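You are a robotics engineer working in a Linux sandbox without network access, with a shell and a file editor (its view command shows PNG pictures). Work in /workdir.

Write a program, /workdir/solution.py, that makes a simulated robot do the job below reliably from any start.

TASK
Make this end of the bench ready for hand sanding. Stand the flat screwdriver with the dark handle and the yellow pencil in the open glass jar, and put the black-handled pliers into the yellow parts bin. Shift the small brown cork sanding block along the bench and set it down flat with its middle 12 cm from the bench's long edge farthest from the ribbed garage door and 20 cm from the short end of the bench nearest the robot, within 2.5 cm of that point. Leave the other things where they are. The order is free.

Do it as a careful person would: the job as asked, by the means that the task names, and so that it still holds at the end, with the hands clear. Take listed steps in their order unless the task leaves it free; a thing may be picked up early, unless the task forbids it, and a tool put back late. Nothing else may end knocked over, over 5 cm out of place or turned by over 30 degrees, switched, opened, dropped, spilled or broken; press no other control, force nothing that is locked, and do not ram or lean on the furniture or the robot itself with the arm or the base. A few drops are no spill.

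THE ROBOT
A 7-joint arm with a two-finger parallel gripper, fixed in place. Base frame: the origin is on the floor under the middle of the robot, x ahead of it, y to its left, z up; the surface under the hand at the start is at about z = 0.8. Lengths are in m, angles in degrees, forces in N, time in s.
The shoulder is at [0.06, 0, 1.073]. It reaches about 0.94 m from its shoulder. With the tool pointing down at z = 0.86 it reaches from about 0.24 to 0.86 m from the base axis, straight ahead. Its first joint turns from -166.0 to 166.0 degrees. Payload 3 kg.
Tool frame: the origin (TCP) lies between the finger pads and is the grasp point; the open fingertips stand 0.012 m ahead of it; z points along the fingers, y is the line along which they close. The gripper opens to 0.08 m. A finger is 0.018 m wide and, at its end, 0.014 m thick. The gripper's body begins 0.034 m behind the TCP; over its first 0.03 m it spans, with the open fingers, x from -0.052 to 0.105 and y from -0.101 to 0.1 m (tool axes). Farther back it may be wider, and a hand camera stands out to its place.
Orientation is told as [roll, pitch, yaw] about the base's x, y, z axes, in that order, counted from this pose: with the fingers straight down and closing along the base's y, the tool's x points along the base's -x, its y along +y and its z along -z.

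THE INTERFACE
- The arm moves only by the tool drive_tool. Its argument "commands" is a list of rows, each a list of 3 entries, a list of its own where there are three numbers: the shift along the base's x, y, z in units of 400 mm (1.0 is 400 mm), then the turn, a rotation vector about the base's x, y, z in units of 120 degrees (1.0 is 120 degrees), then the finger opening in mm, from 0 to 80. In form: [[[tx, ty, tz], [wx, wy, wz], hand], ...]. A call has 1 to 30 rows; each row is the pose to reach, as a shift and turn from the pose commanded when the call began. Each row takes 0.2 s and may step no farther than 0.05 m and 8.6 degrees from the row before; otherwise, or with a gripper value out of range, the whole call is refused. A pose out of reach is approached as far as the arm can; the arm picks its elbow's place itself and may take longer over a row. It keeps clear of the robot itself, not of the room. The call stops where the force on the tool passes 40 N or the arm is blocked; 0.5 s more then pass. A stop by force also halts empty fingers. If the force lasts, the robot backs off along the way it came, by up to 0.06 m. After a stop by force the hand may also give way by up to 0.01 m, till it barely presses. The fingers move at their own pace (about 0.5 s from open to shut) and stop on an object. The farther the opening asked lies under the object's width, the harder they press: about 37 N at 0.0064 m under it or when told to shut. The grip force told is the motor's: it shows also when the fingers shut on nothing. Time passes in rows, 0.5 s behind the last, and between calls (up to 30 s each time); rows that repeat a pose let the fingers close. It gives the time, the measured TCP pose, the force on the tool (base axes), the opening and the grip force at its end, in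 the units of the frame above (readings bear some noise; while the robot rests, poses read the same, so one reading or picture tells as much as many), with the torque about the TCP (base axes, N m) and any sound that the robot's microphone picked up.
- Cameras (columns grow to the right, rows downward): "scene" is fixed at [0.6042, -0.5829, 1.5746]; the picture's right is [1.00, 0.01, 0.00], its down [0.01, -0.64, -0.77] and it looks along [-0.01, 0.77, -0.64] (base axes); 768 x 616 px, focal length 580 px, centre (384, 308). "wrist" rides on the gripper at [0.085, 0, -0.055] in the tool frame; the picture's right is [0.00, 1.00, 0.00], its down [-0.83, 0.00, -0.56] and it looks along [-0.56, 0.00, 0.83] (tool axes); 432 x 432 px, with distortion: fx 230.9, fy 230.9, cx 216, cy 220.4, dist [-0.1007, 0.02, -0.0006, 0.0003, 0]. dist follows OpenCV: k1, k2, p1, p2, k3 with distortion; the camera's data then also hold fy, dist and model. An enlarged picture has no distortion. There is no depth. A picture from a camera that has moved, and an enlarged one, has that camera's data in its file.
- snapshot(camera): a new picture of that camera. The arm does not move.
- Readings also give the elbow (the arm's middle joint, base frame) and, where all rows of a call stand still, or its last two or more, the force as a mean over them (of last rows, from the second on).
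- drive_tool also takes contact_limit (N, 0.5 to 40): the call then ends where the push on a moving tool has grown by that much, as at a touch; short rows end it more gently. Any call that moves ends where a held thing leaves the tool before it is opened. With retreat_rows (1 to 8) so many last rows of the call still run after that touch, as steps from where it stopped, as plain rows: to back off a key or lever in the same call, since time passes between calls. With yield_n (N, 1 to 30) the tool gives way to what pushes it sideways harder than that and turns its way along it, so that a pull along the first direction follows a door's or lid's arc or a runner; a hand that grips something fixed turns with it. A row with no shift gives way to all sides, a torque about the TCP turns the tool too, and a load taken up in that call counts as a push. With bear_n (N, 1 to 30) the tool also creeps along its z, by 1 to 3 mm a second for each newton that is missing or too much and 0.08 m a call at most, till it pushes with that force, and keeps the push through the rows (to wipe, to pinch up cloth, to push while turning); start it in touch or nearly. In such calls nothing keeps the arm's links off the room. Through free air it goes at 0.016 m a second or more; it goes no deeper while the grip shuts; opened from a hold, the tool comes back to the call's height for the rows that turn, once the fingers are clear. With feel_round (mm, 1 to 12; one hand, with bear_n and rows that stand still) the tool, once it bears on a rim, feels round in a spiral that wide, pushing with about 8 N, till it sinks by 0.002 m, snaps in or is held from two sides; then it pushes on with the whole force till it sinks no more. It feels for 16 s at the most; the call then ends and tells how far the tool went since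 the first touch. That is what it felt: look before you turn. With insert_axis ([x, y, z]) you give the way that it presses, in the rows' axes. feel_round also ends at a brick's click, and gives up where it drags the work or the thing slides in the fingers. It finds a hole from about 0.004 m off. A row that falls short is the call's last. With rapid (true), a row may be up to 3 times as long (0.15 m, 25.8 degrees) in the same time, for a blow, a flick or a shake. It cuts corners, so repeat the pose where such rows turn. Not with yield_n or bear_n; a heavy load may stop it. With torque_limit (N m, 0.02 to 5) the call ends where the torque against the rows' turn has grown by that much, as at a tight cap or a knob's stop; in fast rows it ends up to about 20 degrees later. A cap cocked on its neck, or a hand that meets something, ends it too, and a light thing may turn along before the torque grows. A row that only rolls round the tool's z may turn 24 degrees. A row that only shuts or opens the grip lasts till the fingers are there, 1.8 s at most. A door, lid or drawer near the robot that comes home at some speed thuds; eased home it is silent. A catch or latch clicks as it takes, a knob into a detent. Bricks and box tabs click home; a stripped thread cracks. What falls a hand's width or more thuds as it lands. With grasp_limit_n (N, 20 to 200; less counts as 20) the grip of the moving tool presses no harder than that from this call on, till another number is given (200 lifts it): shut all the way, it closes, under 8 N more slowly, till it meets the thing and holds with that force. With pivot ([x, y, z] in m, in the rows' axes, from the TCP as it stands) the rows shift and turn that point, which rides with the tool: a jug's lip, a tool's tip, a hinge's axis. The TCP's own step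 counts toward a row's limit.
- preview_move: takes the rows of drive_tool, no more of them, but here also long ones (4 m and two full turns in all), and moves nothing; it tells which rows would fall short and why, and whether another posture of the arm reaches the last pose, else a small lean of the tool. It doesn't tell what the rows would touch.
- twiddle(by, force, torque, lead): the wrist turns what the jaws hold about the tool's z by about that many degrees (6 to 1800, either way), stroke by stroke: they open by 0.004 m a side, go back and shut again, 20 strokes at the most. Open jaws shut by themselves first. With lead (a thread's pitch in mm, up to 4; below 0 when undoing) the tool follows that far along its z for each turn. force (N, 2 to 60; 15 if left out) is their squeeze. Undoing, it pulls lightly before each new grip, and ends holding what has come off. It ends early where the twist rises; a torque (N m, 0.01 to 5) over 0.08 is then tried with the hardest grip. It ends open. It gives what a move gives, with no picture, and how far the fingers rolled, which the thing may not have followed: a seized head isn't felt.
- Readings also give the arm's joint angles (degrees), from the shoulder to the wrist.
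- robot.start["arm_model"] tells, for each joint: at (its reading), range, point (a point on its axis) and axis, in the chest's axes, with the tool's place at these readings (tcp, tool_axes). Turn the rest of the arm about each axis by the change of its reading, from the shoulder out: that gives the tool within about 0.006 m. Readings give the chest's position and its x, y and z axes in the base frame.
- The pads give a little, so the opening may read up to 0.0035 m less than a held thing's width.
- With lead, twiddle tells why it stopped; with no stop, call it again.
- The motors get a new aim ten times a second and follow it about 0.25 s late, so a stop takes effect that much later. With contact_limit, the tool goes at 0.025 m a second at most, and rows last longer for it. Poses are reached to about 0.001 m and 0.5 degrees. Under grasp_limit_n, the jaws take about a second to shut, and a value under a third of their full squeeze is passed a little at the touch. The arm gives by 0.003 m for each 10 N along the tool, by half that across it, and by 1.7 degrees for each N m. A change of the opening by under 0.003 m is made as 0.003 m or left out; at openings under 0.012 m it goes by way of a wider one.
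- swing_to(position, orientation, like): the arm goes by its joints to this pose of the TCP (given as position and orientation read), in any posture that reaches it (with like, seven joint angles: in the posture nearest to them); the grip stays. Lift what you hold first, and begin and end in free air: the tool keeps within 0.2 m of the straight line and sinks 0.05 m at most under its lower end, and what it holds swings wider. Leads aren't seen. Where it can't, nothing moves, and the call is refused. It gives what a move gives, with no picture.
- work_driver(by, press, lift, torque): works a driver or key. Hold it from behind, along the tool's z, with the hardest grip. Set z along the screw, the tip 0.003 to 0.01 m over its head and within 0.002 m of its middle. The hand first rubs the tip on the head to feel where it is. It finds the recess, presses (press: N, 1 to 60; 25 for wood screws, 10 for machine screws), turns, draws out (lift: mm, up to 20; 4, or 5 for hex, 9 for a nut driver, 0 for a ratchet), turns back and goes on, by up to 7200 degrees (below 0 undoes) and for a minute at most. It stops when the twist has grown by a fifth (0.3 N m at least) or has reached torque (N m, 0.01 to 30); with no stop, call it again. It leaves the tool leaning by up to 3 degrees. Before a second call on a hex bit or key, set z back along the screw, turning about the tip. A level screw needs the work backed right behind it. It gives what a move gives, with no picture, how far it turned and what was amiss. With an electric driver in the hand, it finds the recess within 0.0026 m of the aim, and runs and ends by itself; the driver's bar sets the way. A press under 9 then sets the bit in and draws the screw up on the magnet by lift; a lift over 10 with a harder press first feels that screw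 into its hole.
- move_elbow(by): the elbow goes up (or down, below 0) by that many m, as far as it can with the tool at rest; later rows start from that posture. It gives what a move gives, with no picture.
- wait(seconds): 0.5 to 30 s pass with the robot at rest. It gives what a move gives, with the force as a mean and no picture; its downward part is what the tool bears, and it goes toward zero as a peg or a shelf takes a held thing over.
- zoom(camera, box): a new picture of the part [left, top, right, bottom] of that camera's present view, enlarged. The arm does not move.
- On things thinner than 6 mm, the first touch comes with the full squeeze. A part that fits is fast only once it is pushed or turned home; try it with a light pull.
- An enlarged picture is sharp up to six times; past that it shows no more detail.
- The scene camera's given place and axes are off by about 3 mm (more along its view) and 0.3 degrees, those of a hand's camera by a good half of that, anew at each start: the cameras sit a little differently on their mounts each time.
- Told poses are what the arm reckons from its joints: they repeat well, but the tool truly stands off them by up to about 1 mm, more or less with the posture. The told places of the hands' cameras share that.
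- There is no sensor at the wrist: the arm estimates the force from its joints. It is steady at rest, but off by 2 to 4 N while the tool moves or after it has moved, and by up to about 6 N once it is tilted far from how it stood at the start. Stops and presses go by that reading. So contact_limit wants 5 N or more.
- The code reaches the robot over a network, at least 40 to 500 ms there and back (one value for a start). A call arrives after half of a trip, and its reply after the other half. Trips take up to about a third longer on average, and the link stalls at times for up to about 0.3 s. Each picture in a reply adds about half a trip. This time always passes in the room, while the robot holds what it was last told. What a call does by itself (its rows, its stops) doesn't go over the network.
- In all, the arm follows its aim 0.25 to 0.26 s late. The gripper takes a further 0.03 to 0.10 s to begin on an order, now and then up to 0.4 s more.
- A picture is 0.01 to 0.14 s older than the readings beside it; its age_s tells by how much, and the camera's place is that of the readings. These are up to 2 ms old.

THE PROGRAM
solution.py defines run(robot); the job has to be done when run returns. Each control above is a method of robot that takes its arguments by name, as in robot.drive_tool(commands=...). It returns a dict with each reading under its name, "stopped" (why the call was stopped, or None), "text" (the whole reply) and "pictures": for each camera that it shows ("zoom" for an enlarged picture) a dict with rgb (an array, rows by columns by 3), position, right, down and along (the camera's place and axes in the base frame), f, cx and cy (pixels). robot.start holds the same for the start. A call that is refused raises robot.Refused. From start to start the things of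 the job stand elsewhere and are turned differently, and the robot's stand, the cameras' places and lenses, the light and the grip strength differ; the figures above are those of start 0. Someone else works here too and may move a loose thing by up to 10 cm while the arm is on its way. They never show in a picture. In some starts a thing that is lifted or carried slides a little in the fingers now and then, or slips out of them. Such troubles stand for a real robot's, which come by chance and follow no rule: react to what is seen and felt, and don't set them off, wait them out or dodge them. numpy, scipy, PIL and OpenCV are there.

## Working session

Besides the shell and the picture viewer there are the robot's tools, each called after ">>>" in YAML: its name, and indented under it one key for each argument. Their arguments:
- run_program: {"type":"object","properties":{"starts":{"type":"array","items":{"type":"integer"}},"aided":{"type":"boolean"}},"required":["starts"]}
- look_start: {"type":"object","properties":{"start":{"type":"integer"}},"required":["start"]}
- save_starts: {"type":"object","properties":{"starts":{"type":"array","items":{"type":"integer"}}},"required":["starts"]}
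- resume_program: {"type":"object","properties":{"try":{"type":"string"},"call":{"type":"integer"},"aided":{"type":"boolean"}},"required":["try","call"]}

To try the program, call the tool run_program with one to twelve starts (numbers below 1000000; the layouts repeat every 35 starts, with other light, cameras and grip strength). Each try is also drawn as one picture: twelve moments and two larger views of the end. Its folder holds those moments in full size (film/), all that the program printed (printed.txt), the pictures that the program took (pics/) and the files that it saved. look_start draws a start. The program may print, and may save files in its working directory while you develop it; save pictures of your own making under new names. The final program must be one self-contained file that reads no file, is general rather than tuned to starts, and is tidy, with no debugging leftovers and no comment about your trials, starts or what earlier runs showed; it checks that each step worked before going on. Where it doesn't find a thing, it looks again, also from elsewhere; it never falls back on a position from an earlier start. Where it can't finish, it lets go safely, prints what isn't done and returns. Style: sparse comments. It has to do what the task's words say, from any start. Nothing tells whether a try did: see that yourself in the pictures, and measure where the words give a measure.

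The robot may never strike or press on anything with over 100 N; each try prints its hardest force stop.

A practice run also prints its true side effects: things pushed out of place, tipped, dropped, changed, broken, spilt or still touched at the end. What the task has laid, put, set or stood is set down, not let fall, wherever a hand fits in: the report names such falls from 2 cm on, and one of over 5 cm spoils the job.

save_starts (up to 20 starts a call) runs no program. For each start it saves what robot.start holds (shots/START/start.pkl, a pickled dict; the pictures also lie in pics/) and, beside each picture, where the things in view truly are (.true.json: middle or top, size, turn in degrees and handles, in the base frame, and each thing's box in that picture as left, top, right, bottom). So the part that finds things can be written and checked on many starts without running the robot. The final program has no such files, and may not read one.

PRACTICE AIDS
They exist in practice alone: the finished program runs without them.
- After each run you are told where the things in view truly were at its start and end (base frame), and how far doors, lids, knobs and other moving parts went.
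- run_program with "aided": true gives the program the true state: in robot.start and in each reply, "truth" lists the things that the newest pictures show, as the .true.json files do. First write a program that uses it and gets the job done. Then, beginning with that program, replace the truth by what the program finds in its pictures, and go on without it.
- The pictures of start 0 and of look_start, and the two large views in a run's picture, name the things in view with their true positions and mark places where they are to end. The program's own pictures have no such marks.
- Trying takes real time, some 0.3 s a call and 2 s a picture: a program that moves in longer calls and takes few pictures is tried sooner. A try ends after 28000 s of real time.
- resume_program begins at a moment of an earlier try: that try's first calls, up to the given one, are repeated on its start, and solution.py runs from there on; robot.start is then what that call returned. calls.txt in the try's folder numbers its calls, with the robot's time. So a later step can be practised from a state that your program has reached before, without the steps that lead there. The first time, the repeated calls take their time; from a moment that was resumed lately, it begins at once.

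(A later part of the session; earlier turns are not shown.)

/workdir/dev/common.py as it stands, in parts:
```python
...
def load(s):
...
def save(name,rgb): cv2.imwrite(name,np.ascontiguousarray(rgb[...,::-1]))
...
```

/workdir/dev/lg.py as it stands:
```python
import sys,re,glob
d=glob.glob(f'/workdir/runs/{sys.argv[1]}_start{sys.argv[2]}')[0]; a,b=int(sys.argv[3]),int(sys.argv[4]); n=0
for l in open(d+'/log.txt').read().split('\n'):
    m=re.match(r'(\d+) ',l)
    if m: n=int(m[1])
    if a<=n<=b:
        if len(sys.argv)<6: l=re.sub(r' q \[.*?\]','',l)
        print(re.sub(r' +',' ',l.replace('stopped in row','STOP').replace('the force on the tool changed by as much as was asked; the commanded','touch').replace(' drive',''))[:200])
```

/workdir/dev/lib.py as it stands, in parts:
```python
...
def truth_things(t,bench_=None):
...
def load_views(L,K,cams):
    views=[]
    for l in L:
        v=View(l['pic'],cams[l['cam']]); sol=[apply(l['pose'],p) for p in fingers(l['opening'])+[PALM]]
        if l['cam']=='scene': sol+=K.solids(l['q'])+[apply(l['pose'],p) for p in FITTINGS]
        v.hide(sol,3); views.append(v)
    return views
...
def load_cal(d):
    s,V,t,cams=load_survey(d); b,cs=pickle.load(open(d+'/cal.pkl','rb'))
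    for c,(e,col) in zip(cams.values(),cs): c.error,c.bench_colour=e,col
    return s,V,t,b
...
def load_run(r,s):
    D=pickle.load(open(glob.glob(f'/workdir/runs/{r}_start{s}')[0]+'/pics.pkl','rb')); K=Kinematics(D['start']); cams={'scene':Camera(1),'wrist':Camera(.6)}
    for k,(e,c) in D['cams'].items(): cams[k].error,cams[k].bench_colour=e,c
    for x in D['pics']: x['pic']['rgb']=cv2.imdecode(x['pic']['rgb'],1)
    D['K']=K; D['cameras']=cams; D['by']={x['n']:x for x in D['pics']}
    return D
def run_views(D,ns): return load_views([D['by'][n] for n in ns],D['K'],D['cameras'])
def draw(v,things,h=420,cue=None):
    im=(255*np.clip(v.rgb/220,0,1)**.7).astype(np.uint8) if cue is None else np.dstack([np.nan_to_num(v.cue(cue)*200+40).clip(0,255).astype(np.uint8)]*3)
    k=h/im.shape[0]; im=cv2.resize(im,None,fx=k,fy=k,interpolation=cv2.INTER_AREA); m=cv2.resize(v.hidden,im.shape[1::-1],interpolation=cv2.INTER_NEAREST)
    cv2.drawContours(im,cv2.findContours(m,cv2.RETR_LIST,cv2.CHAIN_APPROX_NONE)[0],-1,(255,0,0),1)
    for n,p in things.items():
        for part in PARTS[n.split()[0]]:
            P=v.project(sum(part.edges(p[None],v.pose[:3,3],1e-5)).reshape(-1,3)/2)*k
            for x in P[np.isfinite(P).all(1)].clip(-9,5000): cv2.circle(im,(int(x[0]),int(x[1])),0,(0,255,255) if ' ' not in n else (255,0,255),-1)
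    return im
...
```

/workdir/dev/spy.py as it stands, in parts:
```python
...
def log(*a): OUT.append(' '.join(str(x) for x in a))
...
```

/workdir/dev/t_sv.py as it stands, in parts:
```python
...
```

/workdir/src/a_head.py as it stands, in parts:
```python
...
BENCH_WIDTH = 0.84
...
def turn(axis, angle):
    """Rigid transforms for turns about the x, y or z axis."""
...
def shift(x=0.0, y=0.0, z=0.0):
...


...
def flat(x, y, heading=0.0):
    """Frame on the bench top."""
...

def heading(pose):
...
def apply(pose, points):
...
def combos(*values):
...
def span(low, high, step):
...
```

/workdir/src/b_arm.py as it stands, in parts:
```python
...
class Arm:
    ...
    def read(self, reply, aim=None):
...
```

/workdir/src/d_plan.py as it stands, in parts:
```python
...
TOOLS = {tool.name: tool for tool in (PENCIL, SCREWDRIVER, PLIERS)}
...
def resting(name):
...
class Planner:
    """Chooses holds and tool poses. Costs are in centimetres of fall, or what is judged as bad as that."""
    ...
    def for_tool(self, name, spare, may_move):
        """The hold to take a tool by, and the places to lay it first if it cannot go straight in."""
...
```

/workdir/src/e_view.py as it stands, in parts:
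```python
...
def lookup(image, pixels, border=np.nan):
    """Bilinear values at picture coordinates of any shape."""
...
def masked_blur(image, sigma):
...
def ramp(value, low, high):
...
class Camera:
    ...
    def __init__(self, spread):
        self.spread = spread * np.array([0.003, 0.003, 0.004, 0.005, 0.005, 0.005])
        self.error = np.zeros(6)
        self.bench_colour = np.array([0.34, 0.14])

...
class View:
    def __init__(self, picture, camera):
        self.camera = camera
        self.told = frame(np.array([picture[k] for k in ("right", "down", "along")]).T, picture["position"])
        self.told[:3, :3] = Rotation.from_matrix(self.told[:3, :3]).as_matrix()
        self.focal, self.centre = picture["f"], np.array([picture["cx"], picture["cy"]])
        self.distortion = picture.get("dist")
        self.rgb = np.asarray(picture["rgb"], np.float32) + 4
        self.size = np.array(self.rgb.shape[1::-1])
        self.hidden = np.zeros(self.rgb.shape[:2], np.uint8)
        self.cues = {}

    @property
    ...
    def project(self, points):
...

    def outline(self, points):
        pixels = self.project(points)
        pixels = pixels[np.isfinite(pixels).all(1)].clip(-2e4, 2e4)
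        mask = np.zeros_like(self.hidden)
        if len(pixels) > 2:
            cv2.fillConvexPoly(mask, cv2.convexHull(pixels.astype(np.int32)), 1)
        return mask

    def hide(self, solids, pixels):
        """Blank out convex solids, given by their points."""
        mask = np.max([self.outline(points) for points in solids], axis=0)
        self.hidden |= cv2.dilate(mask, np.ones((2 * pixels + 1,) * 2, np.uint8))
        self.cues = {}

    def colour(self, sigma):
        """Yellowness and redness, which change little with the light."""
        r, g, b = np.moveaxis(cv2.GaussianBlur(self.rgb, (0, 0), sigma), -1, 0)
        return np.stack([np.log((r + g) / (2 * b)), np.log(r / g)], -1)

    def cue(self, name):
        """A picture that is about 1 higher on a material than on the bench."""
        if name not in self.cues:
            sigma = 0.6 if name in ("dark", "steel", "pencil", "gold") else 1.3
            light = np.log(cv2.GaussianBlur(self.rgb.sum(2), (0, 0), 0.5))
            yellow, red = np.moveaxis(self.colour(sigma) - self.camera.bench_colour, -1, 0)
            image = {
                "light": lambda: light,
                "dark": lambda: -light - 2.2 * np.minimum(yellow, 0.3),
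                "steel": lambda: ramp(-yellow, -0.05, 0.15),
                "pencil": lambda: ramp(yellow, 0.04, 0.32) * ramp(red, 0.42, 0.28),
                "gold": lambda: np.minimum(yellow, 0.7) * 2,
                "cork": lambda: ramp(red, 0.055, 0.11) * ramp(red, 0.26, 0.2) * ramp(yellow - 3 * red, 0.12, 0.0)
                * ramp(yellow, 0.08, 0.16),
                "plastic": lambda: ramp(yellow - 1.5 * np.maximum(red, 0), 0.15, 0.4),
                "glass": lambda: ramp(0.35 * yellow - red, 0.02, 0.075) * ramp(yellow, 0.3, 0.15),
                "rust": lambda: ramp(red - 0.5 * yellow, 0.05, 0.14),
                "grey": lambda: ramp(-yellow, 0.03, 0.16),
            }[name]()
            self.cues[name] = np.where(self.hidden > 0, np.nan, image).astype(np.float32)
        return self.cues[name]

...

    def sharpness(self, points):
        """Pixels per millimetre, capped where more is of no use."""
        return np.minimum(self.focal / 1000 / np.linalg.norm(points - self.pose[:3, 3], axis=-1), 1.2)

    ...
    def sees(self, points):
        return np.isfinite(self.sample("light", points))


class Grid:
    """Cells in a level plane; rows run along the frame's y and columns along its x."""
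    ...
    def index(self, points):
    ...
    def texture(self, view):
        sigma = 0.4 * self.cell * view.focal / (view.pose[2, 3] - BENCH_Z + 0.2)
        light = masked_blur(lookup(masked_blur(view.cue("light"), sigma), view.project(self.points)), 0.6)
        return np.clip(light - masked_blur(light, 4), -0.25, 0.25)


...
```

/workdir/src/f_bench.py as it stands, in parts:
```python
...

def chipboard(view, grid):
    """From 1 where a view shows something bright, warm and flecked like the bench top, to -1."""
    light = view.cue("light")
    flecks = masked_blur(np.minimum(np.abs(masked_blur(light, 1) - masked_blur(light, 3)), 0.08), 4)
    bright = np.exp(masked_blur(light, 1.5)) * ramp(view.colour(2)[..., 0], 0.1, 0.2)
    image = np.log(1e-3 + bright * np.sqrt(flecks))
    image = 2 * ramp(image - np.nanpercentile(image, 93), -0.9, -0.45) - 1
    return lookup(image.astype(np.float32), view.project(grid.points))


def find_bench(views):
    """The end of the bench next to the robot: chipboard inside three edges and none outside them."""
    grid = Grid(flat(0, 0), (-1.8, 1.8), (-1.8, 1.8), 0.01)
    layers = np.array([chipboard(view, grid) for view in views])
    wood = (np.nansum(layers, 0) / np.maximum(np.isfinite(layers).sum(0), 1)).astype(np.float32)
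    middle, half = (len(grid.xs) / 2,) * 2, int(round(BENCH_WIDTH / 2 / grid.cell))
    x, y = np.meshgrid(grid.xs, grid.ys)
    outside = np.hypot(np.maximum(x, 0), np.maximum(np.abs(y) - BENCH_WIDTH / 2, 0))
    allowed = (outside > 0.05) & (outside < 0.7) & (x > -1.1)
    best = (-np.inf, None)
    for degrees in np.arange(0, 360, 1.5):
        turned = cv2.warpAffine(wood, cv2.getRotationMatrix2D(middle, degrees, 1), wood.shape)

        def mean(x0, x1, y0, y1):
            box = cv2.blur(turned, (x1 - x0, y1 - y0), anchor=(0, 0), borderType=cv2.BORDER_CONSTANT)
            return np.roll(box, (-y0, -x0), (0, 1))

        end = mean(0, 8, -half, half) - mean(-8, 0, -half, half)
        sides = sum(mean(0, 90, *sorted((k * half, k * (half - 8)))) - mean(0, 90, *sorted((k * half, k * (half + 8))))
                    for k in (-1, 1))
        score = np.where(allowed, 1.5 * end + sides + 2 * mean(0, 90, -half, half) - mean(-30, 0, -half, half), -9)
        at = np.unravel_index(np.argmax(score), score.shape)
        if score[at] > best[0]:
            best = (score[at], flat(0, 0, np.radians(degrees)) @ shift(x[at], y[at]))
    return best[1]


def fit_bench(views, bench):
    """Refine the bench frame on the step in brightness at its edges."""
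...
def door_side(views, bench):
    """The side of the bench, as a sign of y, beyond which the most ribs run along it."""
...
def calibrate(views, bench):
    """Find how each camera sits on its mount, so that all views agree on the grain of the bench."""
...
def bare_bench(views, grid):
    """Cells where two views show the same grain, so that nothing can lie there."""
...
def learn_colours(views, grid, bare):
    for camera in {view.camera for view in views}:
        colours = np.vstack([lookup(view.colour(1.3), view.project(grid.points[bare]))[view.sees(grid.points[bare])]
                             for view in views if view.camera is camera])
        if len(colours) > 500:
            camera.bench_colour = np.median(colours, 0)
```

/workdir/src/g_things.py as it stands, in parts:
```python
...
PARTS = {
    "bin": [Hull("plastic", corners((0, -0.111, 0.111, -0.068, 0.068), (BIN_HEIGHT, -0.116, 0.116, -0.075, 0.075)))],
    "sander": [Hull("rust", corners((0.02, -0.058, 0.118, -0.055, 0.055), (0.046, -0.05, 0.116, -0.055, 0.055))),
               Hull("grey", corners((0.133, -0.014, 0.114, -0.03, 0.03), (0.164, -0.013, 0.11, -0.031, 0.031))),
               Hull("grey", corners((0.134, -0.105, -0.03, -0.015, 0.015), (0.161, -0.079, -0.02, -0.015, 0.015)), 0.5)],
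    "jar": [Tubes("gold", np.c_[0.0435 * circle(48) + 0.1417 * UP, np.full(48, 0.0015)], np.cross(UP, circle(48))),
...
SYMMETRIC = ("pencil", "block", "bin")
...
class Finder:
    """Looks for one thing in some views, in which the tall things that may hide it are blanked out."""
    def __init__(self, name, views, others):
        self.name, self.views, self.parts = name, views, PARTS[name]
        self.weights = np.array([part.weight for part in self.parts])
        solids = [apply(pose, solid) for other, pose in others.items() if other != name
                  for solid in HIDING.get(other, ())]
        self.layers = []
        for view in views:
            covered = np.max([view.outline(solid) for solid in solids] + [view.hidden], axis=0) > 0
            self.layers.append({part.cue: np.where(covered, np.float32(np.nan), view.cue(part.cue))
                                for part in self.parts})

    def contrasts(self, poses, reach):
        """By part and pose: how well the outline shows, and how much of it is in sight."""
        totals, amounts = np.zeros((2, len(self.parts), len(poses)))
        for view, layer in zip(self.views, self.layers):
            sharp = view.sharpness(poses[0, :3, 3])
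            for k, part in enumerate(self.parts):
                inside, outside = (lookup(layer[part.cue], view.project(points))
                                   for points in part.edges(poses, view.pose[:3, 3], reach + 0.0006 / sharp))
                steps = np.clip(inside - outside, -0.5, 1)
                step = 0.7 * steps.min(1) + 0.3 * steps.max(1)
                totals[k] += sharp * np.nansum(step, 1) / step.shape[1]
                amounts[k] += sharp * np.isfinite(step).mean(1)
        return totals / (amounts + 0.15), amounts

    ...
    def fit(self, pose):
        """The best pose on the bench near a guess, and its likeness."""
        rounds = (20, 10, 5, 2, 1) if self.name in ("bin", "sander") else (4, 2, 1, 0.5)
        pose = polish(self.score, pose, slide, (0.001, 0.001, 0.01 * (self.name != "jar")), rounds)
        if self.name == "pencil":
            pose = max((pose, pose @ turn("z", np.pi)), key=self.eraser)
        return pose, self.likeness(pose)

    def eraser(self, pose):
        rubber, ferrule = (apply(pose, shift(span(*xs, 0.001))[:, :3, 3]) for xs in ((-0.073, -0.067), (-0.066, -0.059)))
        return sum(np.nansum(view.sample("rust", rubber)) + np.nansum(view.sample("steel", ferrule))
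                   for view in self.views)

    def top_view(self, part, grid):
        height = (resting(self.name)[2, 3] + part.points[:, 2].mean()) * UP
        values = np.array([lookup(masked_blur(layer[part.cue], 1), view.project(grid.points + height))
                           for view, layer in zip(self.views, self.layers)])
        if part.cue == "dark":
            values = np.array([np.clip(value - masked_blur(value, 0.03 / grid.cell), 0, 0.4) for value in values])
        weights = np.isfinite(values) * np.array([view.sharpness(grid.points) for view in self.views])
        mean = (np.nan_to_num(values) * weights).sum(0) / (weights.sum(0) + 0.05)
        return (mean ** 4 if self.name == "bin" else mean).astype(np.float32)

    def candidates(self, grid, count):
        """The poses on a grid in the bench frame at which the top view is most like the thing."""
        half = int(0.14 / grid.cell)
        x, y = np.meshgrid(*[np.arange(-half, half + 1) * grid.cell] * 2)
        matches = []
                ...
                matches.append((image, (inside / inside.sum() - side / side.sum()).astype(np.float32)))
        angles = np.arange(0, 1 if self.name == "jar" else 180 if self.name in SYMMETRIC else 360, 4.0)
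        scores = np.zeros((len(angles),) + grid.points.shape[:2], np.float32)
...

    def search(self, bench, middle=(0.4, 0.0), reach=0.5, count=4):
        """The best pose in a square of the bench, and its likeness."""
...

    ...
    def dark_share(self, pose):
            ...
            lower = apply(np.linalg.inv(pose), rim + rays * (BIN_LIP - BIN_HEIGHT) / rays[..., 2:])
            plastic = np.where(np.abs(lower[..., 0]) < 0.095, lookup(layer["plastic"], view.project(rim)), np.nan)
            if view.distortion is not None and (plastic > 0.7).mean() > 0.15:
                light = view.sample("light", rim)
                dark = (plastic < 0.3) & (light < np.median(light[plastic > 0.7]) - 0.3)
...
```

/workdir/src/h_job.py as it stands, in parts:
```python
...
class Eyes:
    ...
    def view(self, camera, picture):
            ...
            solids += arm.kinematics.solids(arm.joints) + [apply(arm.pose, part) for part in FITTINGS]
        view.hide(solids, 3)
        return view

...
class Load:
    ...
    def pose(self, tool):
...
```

View /workdir/v.png

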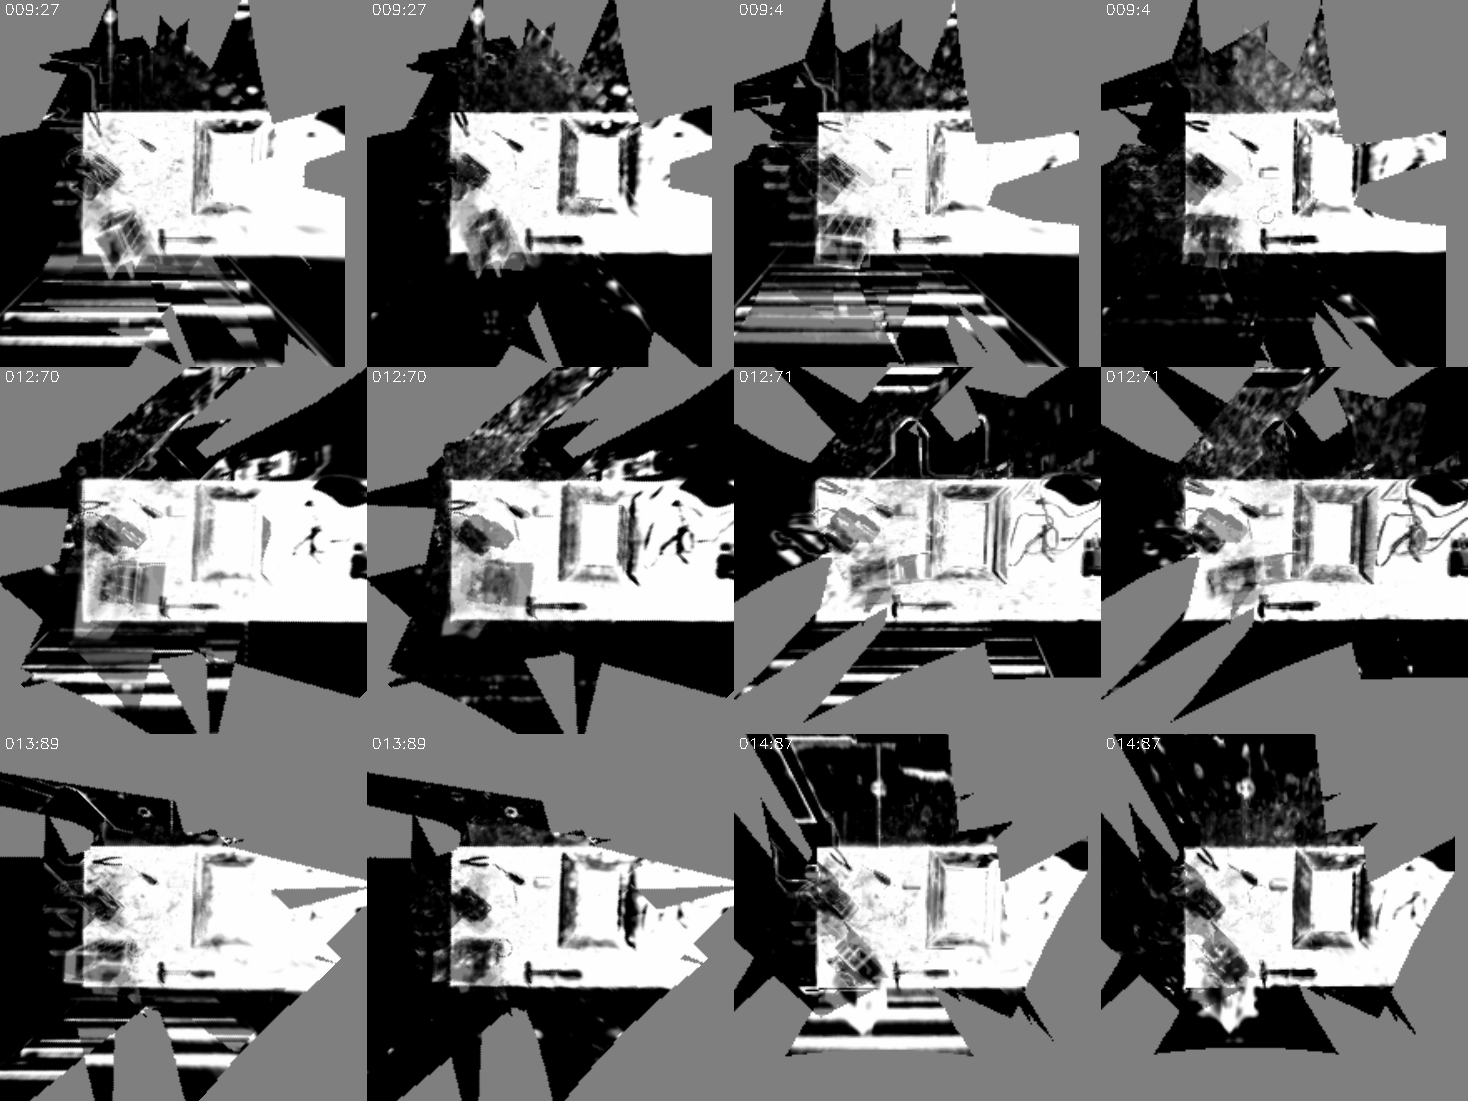

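```bash
cd /workdir/dev && cat > t_bm3.py <<'E'
from lib import *
import sys
D=sorted(pickle.load(open('/tmp/wood0.pkl','rb'))+pickle.load(open('/tmp/wood1.pkl','rb')),key=lambda x:x[0])
grid=Grid(flat(0, 0), (-1.8, 1.8), (-1.8, 1.8), 0.01)
middle, half = (len(grid.xs) / 2,) * 2, 42
x, y = np.meshgrid(grid.xs, grid.ys)
outside = np.hypot(np.maximum(x, 0), np.maximum(np.abs(y) - BENCH_WIDTH / 2, 0))
allowed = (outside > 0.05) & (outside < 0.7) & (x > -1.1)
def margins(wood,tb):
    good=np.full(5,-9.); bad=good.copy(); bad2=good.copy()
    for degrees in np.round(np.degrees(heading(tb)))+np.r_[0,90,180,270,3,-3,45,135,225,315]:
        turned = cv2.warpAffine(wood, cv2.getRotationMatrix2D(middle, float(degrees), 1), wood.shape)
        def mean(x0, x1, y0, y1):
            box = cv2.blur(turned, (x1 - x0, y1 - y0), anchor=(0, 0), borderType=cv2.BORDER_CONSTANT)
            return np.roll(box, (-y0, -x0), (0, 1))
        end = mean(0, 8, -half, half) - mean(-8, 0, -half, half)
        sides = sum(mean(0, 90, *sorted((k * half, k * (half - 8)))) - mean(0, 90, *sorted((k * half, k * (half + 8)))) for k in (-1, 1))
        beside = sum(mean(0, 130, *sorted((k * half, k * (half + 50)))) for k in (-1,1))
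        i90,i140,back=mean(0, 90, -half, half),mean(0, 140, -half, half),mean(-30, 0, -half, half)
        S=[1.5*end+sides+2*i90-back, 1.5*end+sides+3*i140-back, 1.5*end+sides+3*i140-back-beside,1.5*end+sides+3*i140-2*back-beside,1.5*end+sides+4*i140-3*back-2*beside]
        p=(np.linalg.inv(flat(0,0,np.radians(degrees)))@tb); same=abs(heading(p))<.2; near=(np.hypot(x-p[0,3],y-p[1,3])<.1)&same
        for k,s in enumerate(S):
            s=np.where(allowed,s,-9); good[k]=max(good[k],s[near].max(initial=-9))
            if same: bad[k]=max(bad[k],s[~near].max())
            else: bad2[k]=max(bad2[k],s.max())
    return np.r_[good-bad,good-bad2]
np.set_printoptions(precision=1,suppress=True,linewidth=200)
for nm,f in (('old',lambda a,b:a),('new',lambda a,b:b),('min',np.minimum),('mean',lambda a,b:(a+b)/2)):
  for k in (0,1):
    M=np.array([margins(f(W[k],W[2+k]).astype(np.float32),tb) for tag,W,tb in D])
    print(nm,['first','tour'][k],'min',M.min(0),'p10',np.percentile(M,10,0),flush=True)
E
python3 t_bm3.py
```

```text
old first min [ 0.8  0.8  0.7  0.7  0.6 -0.4 -0.2 -0.3 -0.5 -0.7] p10 [1.2 1.2 1.2 1.1 1.1 0.  0.4 0.  0.3 0.3]
old tour min [1.  1.1 1.1 1.  1.  0.4 1.  1.3 1.4 2. ] p10 [1.5 1.6 1.6 1.7 1.7 0.9 1.8 2.  2.2 2.9]
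new first min [-0.3 -0.1 -0.1  1.   1.1 -0.2 -0.2 -0.3 -0.2 -0.2] p10 [1.3 1.2 1.3 1.4 1.3 0.3 0.9 0.9 1.1 1.2]
new tour min [0.9 1.  0.9 1.5 1.6 0.5 1.3 1.2 1.9 2.8] p10 [1.5 1.6 1.8 2.  2.  0.9 1.8 2.3 2.7 3.6]
min first min [-0.5 -0.3 -0.3  0.8  0.9 -0.3 -0.3 -0.3 -0.3 -0.4] p10 [1.3 1.3 1.3 1.4 1.3 0.2 0.7 0.8 1.  1.2]
min tour min [0.7 0.8 0.7 1.5 1.5 0.5 1.3 1.2 2.3 3.2] p10 [1.4 1.5 1.7 1.9 1.9 0.8 1.8 2.3 2.8 3.6]
mean first min [ 0.6  0.8  0.7  0.7  0.6 -0.2 -0.2 -0.3 -0.2 -0.3] p10 [1.3 1.3 1.4 1.3 1.2 0.2 0.5 0.4 0.7 0.9]
mean tour min [0.9 1.1 0.9 1.3 1.3 0.7 1.3 1.2 2.1 2.9] p10 [1.6 1.7 1.8 1.8 1.8 1.  2.  2.3 2.7 3.5]
```

```bash
cd /workdir && cp -r src /tmp/src_before && python3 - <<'E'
import re
def sub(f,a,b):
    s=open(f).read(); assert s.count(a)==1,(f,a,s.count(a)); open(f,'w').write(s.replace(a,b))
f='src/e_view.py'
sub(f,'''        self.rgb = np.asarray(picture["rgb"], np.float32) + 4
        self.size = np.array(self.rgb.shape[1::-1])
        self.hidden = np.zeros(self.rgb.shape[:2], np.uint8)
        self.cues = {}
''','''        self.rgb = np.asarray(picture["rgb"], np.uint8)
        self.size = np.array(self.rgb.shape[1::-1])
        self.light = np.log(cv2.GaussianBlur(self.rgb.sum(2, np.float32) + 12, (0, 0), 0.5))
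''')
sub(f,'''    def outline(self, points):
        pixels = self.project(points)
        pixels = pixels[np.isfinite(pixels).all(1)].clip(-2e4, 2e4)
        mask = np.zeros_like(self.hidden)
        if len(pixels) > 2:
            cv2.fillConvexPoly(mask, cv2.convexHull(pixels.astype(np.int32)), 1)
        return mask

    def hide(self, solids, pixels):
        """Blank out convex solids, given by their points."""
        mask = np.max([self.outline(points) for points in solids], axis=0)
        self.hidden |= cv2.dilate(mask, np.ones((2 * pixels + 1,) * 2, np.uint8))
        self.cues = {}
''','''    def covered(self, solids, grow=0):
        """The pixels that convex solids, given by their points, cover."""
        mask = np.zeros(self.light.shape, np.uint8)
        for points in solids:
            pixels = self.project(points)
            pixels = pixels[np.isfinite(pixels).all(1)].clip(-2e4, 2e4)
            if len(pixels) > 2:
                cv2.fillConvexPoly(mask, cv2.convexHull(pixels.astype(np.int32)), 1)
        return cv2.dilate(mask, np.ones((2 * grow + 1,) * 2, np.uint8)) > 0

    def hide(self, solids):
        self.light[self.covered(solids, 3)] = np.nan
''')
sub(f,'''cv2.GaussianBlur(self.rgb, (0, 0), sigma), -1, 0)''','''cv2.GaussianBlur(self.rgb + np.float32(4), (0, 0), sigma), -1, 0)''')
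s=open(f).read(); a=s.index('    def cue(self, name):'); b=s.index('    def sharpness')
s=s[:a]+'''    def cue(self, name, solids=()):
        """A picture that is about 1 higher on a material than on the bench, with the solids blanked out."""
        sigma = 0.6 if name in ("dark", "steel", "pencil", "gold") else 1.3
        yellow, red = np.moveaxis(self.colour(sigma) - self.camera.bench_colour, -1, 0)
        image = {
            "dark": lambda: -self.light - 2.2 * np.minimum(yellow, 0.3),
            "steel": lambda: ramp(-yellow, -0.05, 0.15),
            "pencil": lambda: ramp(yellow, 0.04, 0.32) * ramp(red, 0.42, 0.28),
            "gold": lambda: np.minimum(yellow, 0.7) * 2,
            "cork": lambda: (ramp(red, 0.055, 0.11) * ramp(red, 0.26, 0.2) * ramp(yellow - 3 * red, 0.12, 0.0)
                             * ramp(yellow, 0.08, 0.16)),
            "plastic": lambda: ramp(yellow - 1.5 * np.maximum(red, 0), 0.15, 0.4),
            "glass": lambda: ramp(0.35 * yellow - red, 0.02, 0.075) * ramp(yellow, 0.3, 0.15),
            "rust": lambda: ramp(red - 0.5 * yellow, 0.05, 0.14),
            "grey": lambda: ramp(-yellow, 0.03, 0.16),
        }[name]()
        image[np.isnan(self.light) | self.covered(solids)] = np.nan
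        return image

    def sample(self, image, points):
        return lookup(image, self.project(points))

'''+s[b:]
s=s.replace('''self.sample("light", points)''','''self.sample(self.light, points)''')
s=s.replace('''masked_blur(lookup(masked_blur(view.cue("light"), sigma), view.project(self.points)), 0.6)''','''masked_blur(view.sample(masked_blur(view.light, sigma), self.points), 0.6)''')
s=s.replace("np.array([0.34, 0.14])","np.array([0.34, 0.14], np.float32)")
open(f,'w').write(s)

f='src/f_bench.py'
s=open(f).read(); a=s.index('def chipboard'); b=s.index('def find_bench')
s=s[:a]+'''def chipboard(view, grid):
    """From 1 where a view shows something bright, warm and flecked every way like the bench top, to -1."""
    slopes = np.array(np.gradient(masked_blur(view.light, 1)))
    dy, dx = slopes * np.minimum(1, 0.05 / (np.hypot(*slopes) + 1e-6))
    xx, yy, xy = (masked_blur(product, 4) for product in (dx * dx, dy * dy, dx * dy))
    flecks = np.maximum(0, (xx + yy) / 2 - np.hypot((xx - yy) / 2, xy))
    bright = np.exp(masked_blur(view.light, 1.5)) * ramp(view.colour(2)[..., 0], 0.1, 0.2)
    image = np.log(1e-3 + bright * flecks ** 0.25)
    image = 2 * ramp(image - np.nanpercentile(image, 93), -0.9, -0.45) - 1
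    return view.sample(image.astype(np.float32), grid.points)


'''+s[b:]
s=s.replace('''        end = mean(0, 8, -half, half) - mean(-8, 0, -half, half)
        sides = sum(mean(0, 90, *sorted((k * half, k * (half - 8)))) - mean(0, 90, *sorted((k * half, k * (half + 8))))
                    for k in (-1, 1))
        score = np.where(allowed, 1.5 * end + sides + 2 * mean(0, 90, -half, half) - mean(-30, 0, -half, half), -9)
        at = np.unravel_index(np.argmax(score), score.shape)
''','''        def beside(length, width):
            return sum(mean(0, length, *sorted((k * half, k * (half + width)))) for k in (-1, 1))

        edges = 1.5 * (mean(0, 8, -half, half) - mean(-8, 0, -half, half)) + beside(90, -8) - beside(90, 8)
        score = edges + 4 * mean(0, 140, -half, half) - 3 * mean(-30, 0, -half, half) - 2 * beside(130, 50)
        at = np.unravel_index(np.argmax(np.where(allowed, score, -np.inf)), score.shape)
''')
s=s.replace('view.sample("light", ','view.sample(view.light, ')
s=s.replace('lookup(view.colour(1.3), view.project(grid.points[bare]))','view.sample(view.colour(1.3), grid.points[bare])')
open(f,'w').write(s)

f='src/g_things.py'
sub(f,'''        self.layers = []
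        for view in views:
            covered = np.max([view.outline(solid) for solid in solids] + [view.hidden], axis=0) > 0
            self.layers.append({part.cue: np.where(covered, np.float32(np.nan), view.cue(part.cue))
                                for part in self.parts})
''','''        cues = {part.cue for part in self.parts} | ({"rust", "steel"} if name == "pencil" else set())
        self.layers = [{cue: view.cue(cue, solids) for cue in cues} for view in views]
''')
sub(f,'(lookup(layer[part.cue], view.project(points))','(view.sample(layer[part.cue], points)')
sub(f,'''        return sum(np.nansum(view.sample("rust", rubber)) + np.nansum(view.sample("steel", ferrule))
                   for view in self.views)''','''        return sum(np.nansum(view.sample(layer["rust"], rubber)) + np.nansum(view.sample(layer["steel"], ferrule))
                   for view, layer in zip(self.views, self.layers))''')
sub(f,'''        values = np.array([lookup(masked_blur(layer[part.cue], 1), view.project(grid.points + height))
                           for view, layer in zip(self.views, self.layers)])
        if part.cue == "dark":
            values = np.array([np.clip(value - masked_blur(value, 0.03 / grid.cell), 0, 0.4) for value in values])
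        weights = np.isfinite(values) * np.array([view.sharpness(grid.points) for view in self.views])
        mean = (np.nan_to_num(values) * weights).sum(0) / (weights.sum(0) + 0.05)
        return (mean ** 4 if self.name == "bin" else mean).astype(np.float32)
''','''        total, amount = np.zeros((2,) + grid.points.shape[:2], np.float32)
        for view, layer in zip(self.views, self.layers):
            value = view.sample(masked_blur(layer[part.cue], 1), grid.points + height)
            if part.cue == "dark":
                value = np.clip(value - masked_blur(value, 0.03 / grid.cell), 0, 0.4)
            weight = np.isfinite(value) * view.sharpness(grid.points)
            total += np.nan_to_num(value) * weight
            amount += weight
        return (total / (amount + 0.05)) ** (4 if self.name == "bin" else 1)
''')
s=open(f).read(); a=s.index('        angles = np.arange(0, 1 if'); b=s.index('    def search')
s=s[:a]+'''        on_bench = (grid.xs > 0.012) & (np.abs(grid.ys[:, None]) < BENCH_WIDTH / 2 - 0.012)
        around = np.ones((2 * int(0.015 / grid.cell) + 1,) * 2, np.uint8)
        peaks = []
        for angle in np.arange(0, 1 if self.name == "jar" else 180 if self.name in SYMMETRIC else 360, 4.0):
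            spin = cv2.getRotationMatrix2D((half, half), -angle, 1)
            each = [cv2.filter2D(image, -1, cv2.warpAffine(kernel, spin, kernel.shape), borderType=cv2.BORDER_CONSTANT)
                    for image, kernel in matches]
            score = np.where(on_bench, np.mean(each, 0) + np.min(each, 0), np.float32(-9))
            r, c = np.nonzero(on_bench & (score == cv2.dilate(score, around)))
            peaks += sorted(zip(score[r, c], grid.xs[c], grid.ys[r], [angle] * len(r)))[-count:]
        peaks = np.array(sorted(peaks, reverse=True)).reshape(-1, 4)
        for _ in range(count):
            if len(peaks):
                _, x, y, angle = peaks[0]
                yield grid.pose @ shift(x, y) @ turn("z", np.radians(angle)) @ resting(self.name)
                near = np.abs(peaks[:, 1:3] - (x, y)).max(1) < 0.03
                peaks = peaks[~near | (np.abs((peaks[:, 3] - angle + 180) % 360 - 180) > 40)]

'''+s[b:]
s=s.replace('lookup(layer["plastic"], view.project(rim))','view.sample(layer["plastic"], rim)').replace('view.sample("light", rim)','view.sample(view.light, rim)')
open(f,'w').write(s)
sub('src/h_job.py','view.hide(solids, 3)','view.hide(solids)')
f='dev/lib.py'
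s=open(f).read()
s=s.replace('v.hide(sol,3)','v.hide(sol)').replace('cv2.resize(v.hidden,','cv2.resize(np.isnan(v.light).astype(np.uint8),')
s=s.replace('c.error,c.bench_colour=e,col','c.error,c.bench_colour=e,np.float32(col)').replace('cams[k].bench_colour=e,c','cams[k].bench_colour=e,np.float32(c)')
open(f,'w').write(s)
E
cd dev && cat > t_mem.py <<'E'
from lib import *
import resource,time
rss=lambda:resource.getrusage(resource.RUSAGE_SELF).ru_maxrss//1024
print('base',rss())
D=load_run('014',87); D['pics']=D['pics'][:25]; print('loaded',rss(),[ (k,c.error.round(4)) for k,c in D['cameras'].items()])
for c in D['cameras'].values(): c.error=np.zeros(6)
ns=[x['n'] for x in D['pics']][7:25]; V=run_views(D,ns); t0=time.time(); print('views',rss())
b=find_bench(V); print('bench',rss(),time.time()-t0); print(door_side(V,b)); calibrate(V,b); print('cal',rss(),time.time()-t0,[ (k,c.error.round(4)) for k,c in D['cameras'].items()]); b=fit_bench(V,b)
g=Grid(b,(0,.9),(-.42,.42),.002); bare=bare_bench(V,g); learn_colours(V,g,bare); print('bare',rss(),time.time()-t0); th={}
tt=truth_things(D['pics'][-1]['truth'])
for n in PARTS:
    th[n],l=Finder(n,V,th).search(b); print(n,round(l,2),rss(),round(time.time()-t0,1),((th[n]-tt[n])[:2,3]*1000).round(1))
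pl=Planner(D['K']); pl.things.update(th); pl.things.update(tt); pl.bench=b
for n in TOOLS: pl.for_tool(n,D['goal'],True); print(n,rss(),round(time.time()-t0,1))
E
python3 t_mem.py
```

```text
base 94
loaded 203 [('scene', array([-0.0026, -0.0012,  0.0039,  0.0009,  0.0059,  0.0016])), ('wrist', array([0.0004, 0.0004, 0.0018, 0.0017, 0.0014, 0.005 ]))]
views 229
bench 274 1.143850326538086
None
cal 274 3.389702081680298 [('scene', array([-0.0019, -0.0022,  0.0028,  0.0003,  0.0054,  0.0016])), ('wrist', array([0.0007, 0.0006, 0.002 , 0.0023, 0.0006, 0.0045]))]
bare 274 4.951895475387573
bin 0.73 281 6.2 [-1.8  1.5]
sander 0.48 307 9.6 [-2.1  2.9]
jar 0.51 317 12.1 [-1.9  0.8]
block 0.73 317 13.1 [-2.9  0.9]
screwdriver 0.45 317 18.3 [-2.4  2.8]
pliers 0.57 319 23.1 [-3.4  1.9]
pencil 0.88 338 24.8 [-4.5  0.8]
pencil 338 27.3
screwdriver 338 28.7
pliers 338 33.9
```

```bash
cd /workdir/dev && export OMP_NUM_THREADS=1; (timeout 560 python3 t_sv.py 012:70 012:71 012:72 012:73 012:75 012:78 012:79 012:80 012:81 013:74 > o0.txt 2>&1 & timeout 560 python3 t_sv.py 013:76 013:77 013:82 013:83 013:84 013:85 013:86 013:89 013:90 014:91 > o1.txt 2>&1; wait); cat o0.txt o1.txt
```

```text
012:70 bin 0.82 san 0.38 jar 0.49 blo 0.74 scr 0.43(r0 f0.25) pli 0.53(r0 f0.21) pen 0.84(r0 f0.28)
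012:71 bin 0.81 san 0.36 jar 0.43 blo 0.74 scr 0.35(r0 f0.26) pli 0.47(r0 f0.16) pen 0.69(r0 f0.39)
012:72 bin 0.69 san 0.54 jar 0.30 blo 0.75 scr 0.42(r0 f0.18) pli 0.58(r0 f0.20) pen 0.86(r0 f0.37)
012:73 bin 0.72 san 0.39 jar 0.31 blo 0.75 scr 0.45(r0 f0.16) pli 0.62(r0 f0.20) pen 0.83(r0 f0.42)
012:75 bin 0.81 san 0.65 jar 0.53 blo 0.75 scr 0.44(r0 f0.25) pli 0.58(r0 f0.17) pen 0.81(r0 f0.23)
012:78 bin 0.75 san 0.41 jar 0.44 blo 0.69 scr 0.43(r0 f0.20) pli 0.61(r0 f0.17) pen 0.75(r0 f0.32)
012:79 bin 0.82 san 0.43 jar 0.41 blo 0.74 scr 0.52(r0 f0.24) pli 0.60(r0 f0.21) pen 0.88(r0 f0.26)
012:80 bin 0.77 san 0.41 jar 0.43 blo 0.76 scr 0.40(r0 f0.17) pli 0.57(r0 f0.16) pen 0.86(r0 f0.27)
012:81 bin 0.76 san 0.30 jar 0.32 blo 0.78 scr 0.39(r0 f0.21) pli 0.55(r0 f0.20) pen 0.81(r0 f0.39)
013:74 bin 0.74 san 0.42 jar 0.58 blo 0.91 scr 0.38(r0 f0.20) pli 0.40(r0 f0.14) pen 0.74(r0 f0.39)
013:76 bin 0.77 san 0.35 jar 0.51 blo 0.87 scr 0.41(r0 f0.23) pli 0.65(r0 f0.14) pen 0.75(r0 f0.36)
013:77 bin 0.69 san 0.51 jar 0.47 blo 0.76 scr 0.44(r0 f0.23) pli 0.60(r0 f0.18) pen 0.90(r0 f0.27)
013:82 bin 0.77 san 0.34 jar 0.54 blo 0.86 scr 0.38(r0 f0.20) pli 0.55(r0 f0.15) pen 0.89(r0 f0.37)
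013:83 bin 0.72 san 0.53 jar 0.42 blo 0.74 scr 0.49(r0 f0.23) pli 0.63(r0 f0.20) pen 0.87(r0 f0.51)
013:84 bin 0.75 san 0.37 jar 0.35 blo 0.60 scr 0.46(r1 f0.21) pli 0.59(r0 f0.22) pen 0.89(r0 f0.46)
013:85 bin 0.73 san 0.37 jar 0.58 blo 0.87 scr 0.43(r0 f0.19) pli 0.63(r0 f0.12) pen 0.64(r0 f0.29)
013:86 bin 0.76 san 0.40 jar 0.61 blo 0.85 scr 0.55(r0 f0.21) pli 0.65(r0 f0.09) pen 0.87(r0 f0.30)
013:89 bin 0.80 san 0.39 jar 0.55 blo 0.84 scr 0.46(r0 f0.17) pli 0.58(r0 f0.11) pen 0.87(r0 f0.43)
013:90 bin 0.79 san 0.34 jar 0.35 blo 0.77 scr 0.61(r0 f0.20) pli 0.61(r0 f0.13) pen 0.87(r0 f0.27)
014:91 bin 0.86 san 0.38 jar 0.44 blo 0.41!!11 scr 0.42(r0 f0.21) pli 0.53(r0 f0.21) pen 0.83(r0 f0.25)
```

```bash
cd /workdir/dev && python3 lg.py 014 91 0 300 | grep -E "block|==" | cut -c1-140 | head -30; cat > t_blk.py <<'E'
from lib import *
import sys
r,s=sys.argv[1].split(':'); D=load_run(r,s); P=[x for x in D['pics'] if not x['things']][-8:]; V=run_views(D,[x['n'] for x in P]); tt=truth_things(P[-1]['truth'])
ims=[]
for v in V:
    c=v.project(tt['block'][None,:3,3])[0]
    if not (np.isfinite(c).all() and (c>0).all() and (c<v.size).all()): continue
    h=int(.1*v.focal/np.linalg.norm(v.pose[:3,3]-tt['block'][:3,3])); M=np.array([[130/h,0,130-130/h*c[0]],[0,130/h,130-130/h*c[1]]])
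    ims+= [cv2.warpAffine(v.rgb,M,(260,260)),cv2.warpAffine((np.nan_to_num(v.cue('cork'))*255).astype(np.uint8),M,(260,260))]
    top=apply(tt['block'],shift(*combos(span(-.04,.04,.005),span(-.02,.02,.005)),.03)[:,:3,3]); col=v.sample(v.colour(1.3)-v.camera.bench_colour,top)
    print(v.distortion is None,np.nanmedian(col,0).round(3),np.nanstd(col,0).round(3),v.camera.bench_colour)
save('/workdir/v.png',grid(ims,6))
E
python3 t_blk.py 014:91
```

```text
== survey cpu 0
 see block [0.394 0.194 0.8 ] -90 err [-1. 1.] [0.72]
== take pencil cpu 16
== put_in cpu 19
== confirm pencil cpu 20
== take pliers cpu 20
== put_in cpu 24
== confirm pliers cpu 24
== take screwdriver cpu 25
== put_in cpu 30
== confirm screwdriver cpu 31
 see block [0.395 0.194 0.8 ] -89 err [-0. 1.] [0.73 0.7 1.2 ]
== take block cpu 31
 see block [0.395 0.194 0.8 ] -89 err [-0. 1.] [0.79 0.74 2.02]
 see block [0.395 0.194 0.8 ] -89 err [-0. 1.] [0.84 0.8 2.33]
 see block [0.394 0.195 0.8 ] -89 err [-1. 2.] [0.81 0.79 1.16]
115 218.6 [0.394, 0.194, 0.837] F 0.4 op 0.062 block t0 inhand [0. 0. 4.] 
116 221.1 [0.394, 0.194, 0.999] F 0.1 op 0.062 block t0 inhand [ 0. -0. 4.] 
 hold block [-4. -0. 18.] 15 -> [-4. -0. 18.] 15
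== lay cpu 32
119 228.6 [0.392, -0.057, 1.004] F -0.7 op 0.062 block t4 inhand [ 1. -0. 4.] 
120 231.1 [0.37, -0.131, 0.998] F -0.8 op 0.062 block t0 inhand [ 0. -0. 4.] 
 hold block [-4. -0. 18.] 15 -> [-4. -0. 18.] 15
123 239.1 [0.371, -0.131, 0.838] F -0.8 op 0.062 block t0 inhand [ 0. -1. 3.] 
124 242.4 [0.37, -0.132, 0.819] F -0.9 op 0.062 block t0 inhand [-0. -0. 4.] STOP 13: touch po 
125 243.9 [0.37, -0.132, 0.819] F -0.7 op 0.062 block t0 inhand [-0. -0. 4.] 
 see block [ 0.369 -0.13 0.8 ] 90 err [-1. 0.] [0.76 0.82 2.02]
True [0.238 0.139] [0.027 0.013] [0.27555487 0.09884121]
False [0.227 0.133] [0.015 0.007] [0.35464984 0.16246653]
```

View /workdir/v.png

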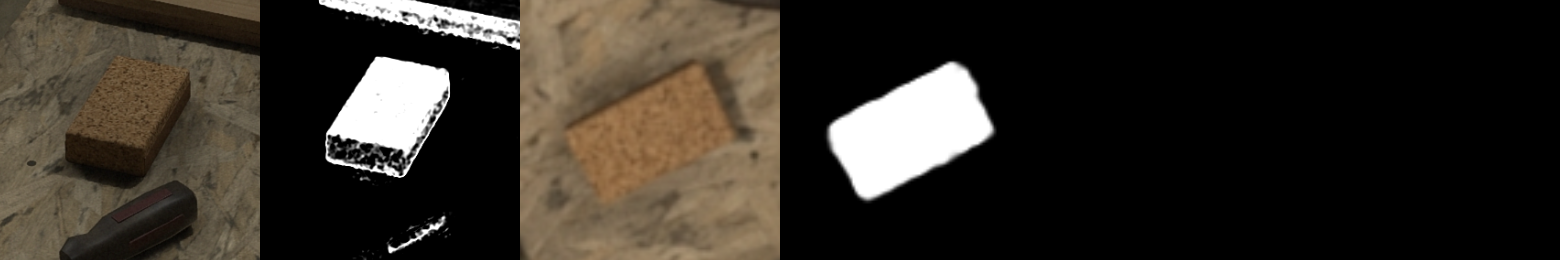

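```bash
cd /workdir && python3 - <<'E'
f='src/g_things.py'; s=open(f).read()
a='''        rounds = (20, 10, 5, 2, 1) if self.name in ("bin", "sander") else (4, 2, 1, 0.5)
'''
b='''        rounds = {"bin": (20, 10), "sander": (20, 10), "block": (9,)}.get(self.name, ()) + (4, 2, 1, 0.5)
'''
assert a in s; open(f,'w').write(s.replace(a,b))
E
cd dev; python3 t_sv.py 014:91; cd ..; sed -n 116,130p runs/013_start88/calls.txt | cut -c1-200
cat > solution.py <<'E'
import numpy as np
def run(robot):
    def go(d,n,**k):
        r=robot.drive_tool(commands=[[(np.array(d)*(i+1)/n/.4).tolist(),[0,0,0],0] for i in range(n)],**k)
        print(r['time'],r['position'],r['opening'],r['stopped'],r.get('sound'),flush=True); return r
    print(robot.start['time'],robot.start['position'],robot.start['opening'])
    go([0,0,-.10],3)
    go([0,0,.10],3)
    go([-.25,-.3,0],12)
    go([0,0,-.06],3,contact_limit=8)
    go([0,0,.06],3)
    go([.25,.3,0],12)
    go([0,0,-.08],4,contact_limit=8)
E
```

```text
014:91 bin 0.85 san 0.39 jar 0.44 blo 0.75 scr 0.42(r0 f0.21) pli 0.53(r0 f0.21) pen 0.83(r0 f0.25)
116 239.4 s snapshot
117 239.7 s zoom
118 247.0 s drive_tool
119 248.3 s drive_tool
120 248.5 s snapshot
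121 248.8 s zoom
122 250.7 s drive_tool
123 252.2 s drive_tool
124 252.5 s snapshot
125 252.8 s zoom
126 255.5 s drive_tool
127 256.9 s drive_tool
128 260.3 s drive_tool
129 260.5 s snapshot
130 260.8 s zoom
```

>>> resume_program:
  try: "013_start88"
  call: 125
  aided: true

```text
start 88: the program ran to its end; ended at 270 s after 7 calls; force stops 0; side effects: bench pliers is still touched; bench pliers/arm is still touched; picture: runs/016_start88/film.png
truly, at the start (base frame, m): flat screwdriver middle [0.42, 0.094, 0.813], turned -78.0 degrees; brush jar middle [0.534, 0.412, 0.879], turned -153.0 degrees; pencil middle [0.481, 0.211, 0.804], turned -32.0 degrees; pliers middle [0.506, -0.119, 0.808], turned -166.0 degrees; parts bin middle [0.833, 0.382, 0.862], turned -74.0 degrees; sanding block middle [0.303, 0.252, 0.815], turned -45.0 degrees; bench top top [-0.014, 0.891, 0.8], turned -45.0 degrees; long mitred rail middle [0.281, 0.445, 0.819], turned 43.0 degrees; sheet sander switch middle [0.703, 0.048, 0.969], slid to 0.0 (shut 0.0, open 0.01)
truly, at the end (base frame, m): flat screwdriver middle [0.42, 0.094, 0.813], turned -78.0 degrees; brush jar middle [0.534, 0.412, 0.879], turned -153.0 degrees; pencil middle [0.525, 0.412, 0.872], turned 105.0 degrees; pliers middle [0.798, 0.378, 0.969], turned -162.0 degrees; parts bin middle [0.833, 0.382, 0.862], turned -74.0 degrees; sanding block middle [0.303, 0.252, 0.815], turned -45.0 degrees; claw hammer middle [0.648, 0.701, 0.813], turned -45.0 degrees; sheet sander switch middle [0.703, 0.048, 0.969], slid to 0.0 (shut 0.0, open 0.01); sheet sander middle [0.704, 0.039, 0.883], turned 97.0 degrees
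truly, parts that move: sheet sander switch slides from 0 (shut) to 10 (open) mm: 0 at the start, 0 to 0 on the way, 0 at the end; front paper clamp turns from 0 (shut) to 70 (open) degrees: -0 at the start, -0 to -0 on the way, -0 at the end; rear paper clamp turns from 0 (shut) to 70 (open) degrees: -0 at the start, -0 to -0 on the way, -0 at the end
252.8 [0.8309, 0.3812, 1.1104] 0.0536
254.3 [0.8305, 0.3811, 1.0099] 0.0536 None None
255.6 [0.8306, 0.3812, 1.1097] 0.0536 None None
258.9 [0.5805, 0.0802, 1.1095] 0.0536 None None
261.9 [0.5804, 0.0812, 1.0503] 0.0536 None None
263.2 [0.5805, 0.0808, 1.1099] 0.0536 None None
266.5 [0.8306, 0.3807, 1.1094] 0.0529 None None
270.4 [0.8306, 0.3815, 1.0295] 0.0529 None None
```

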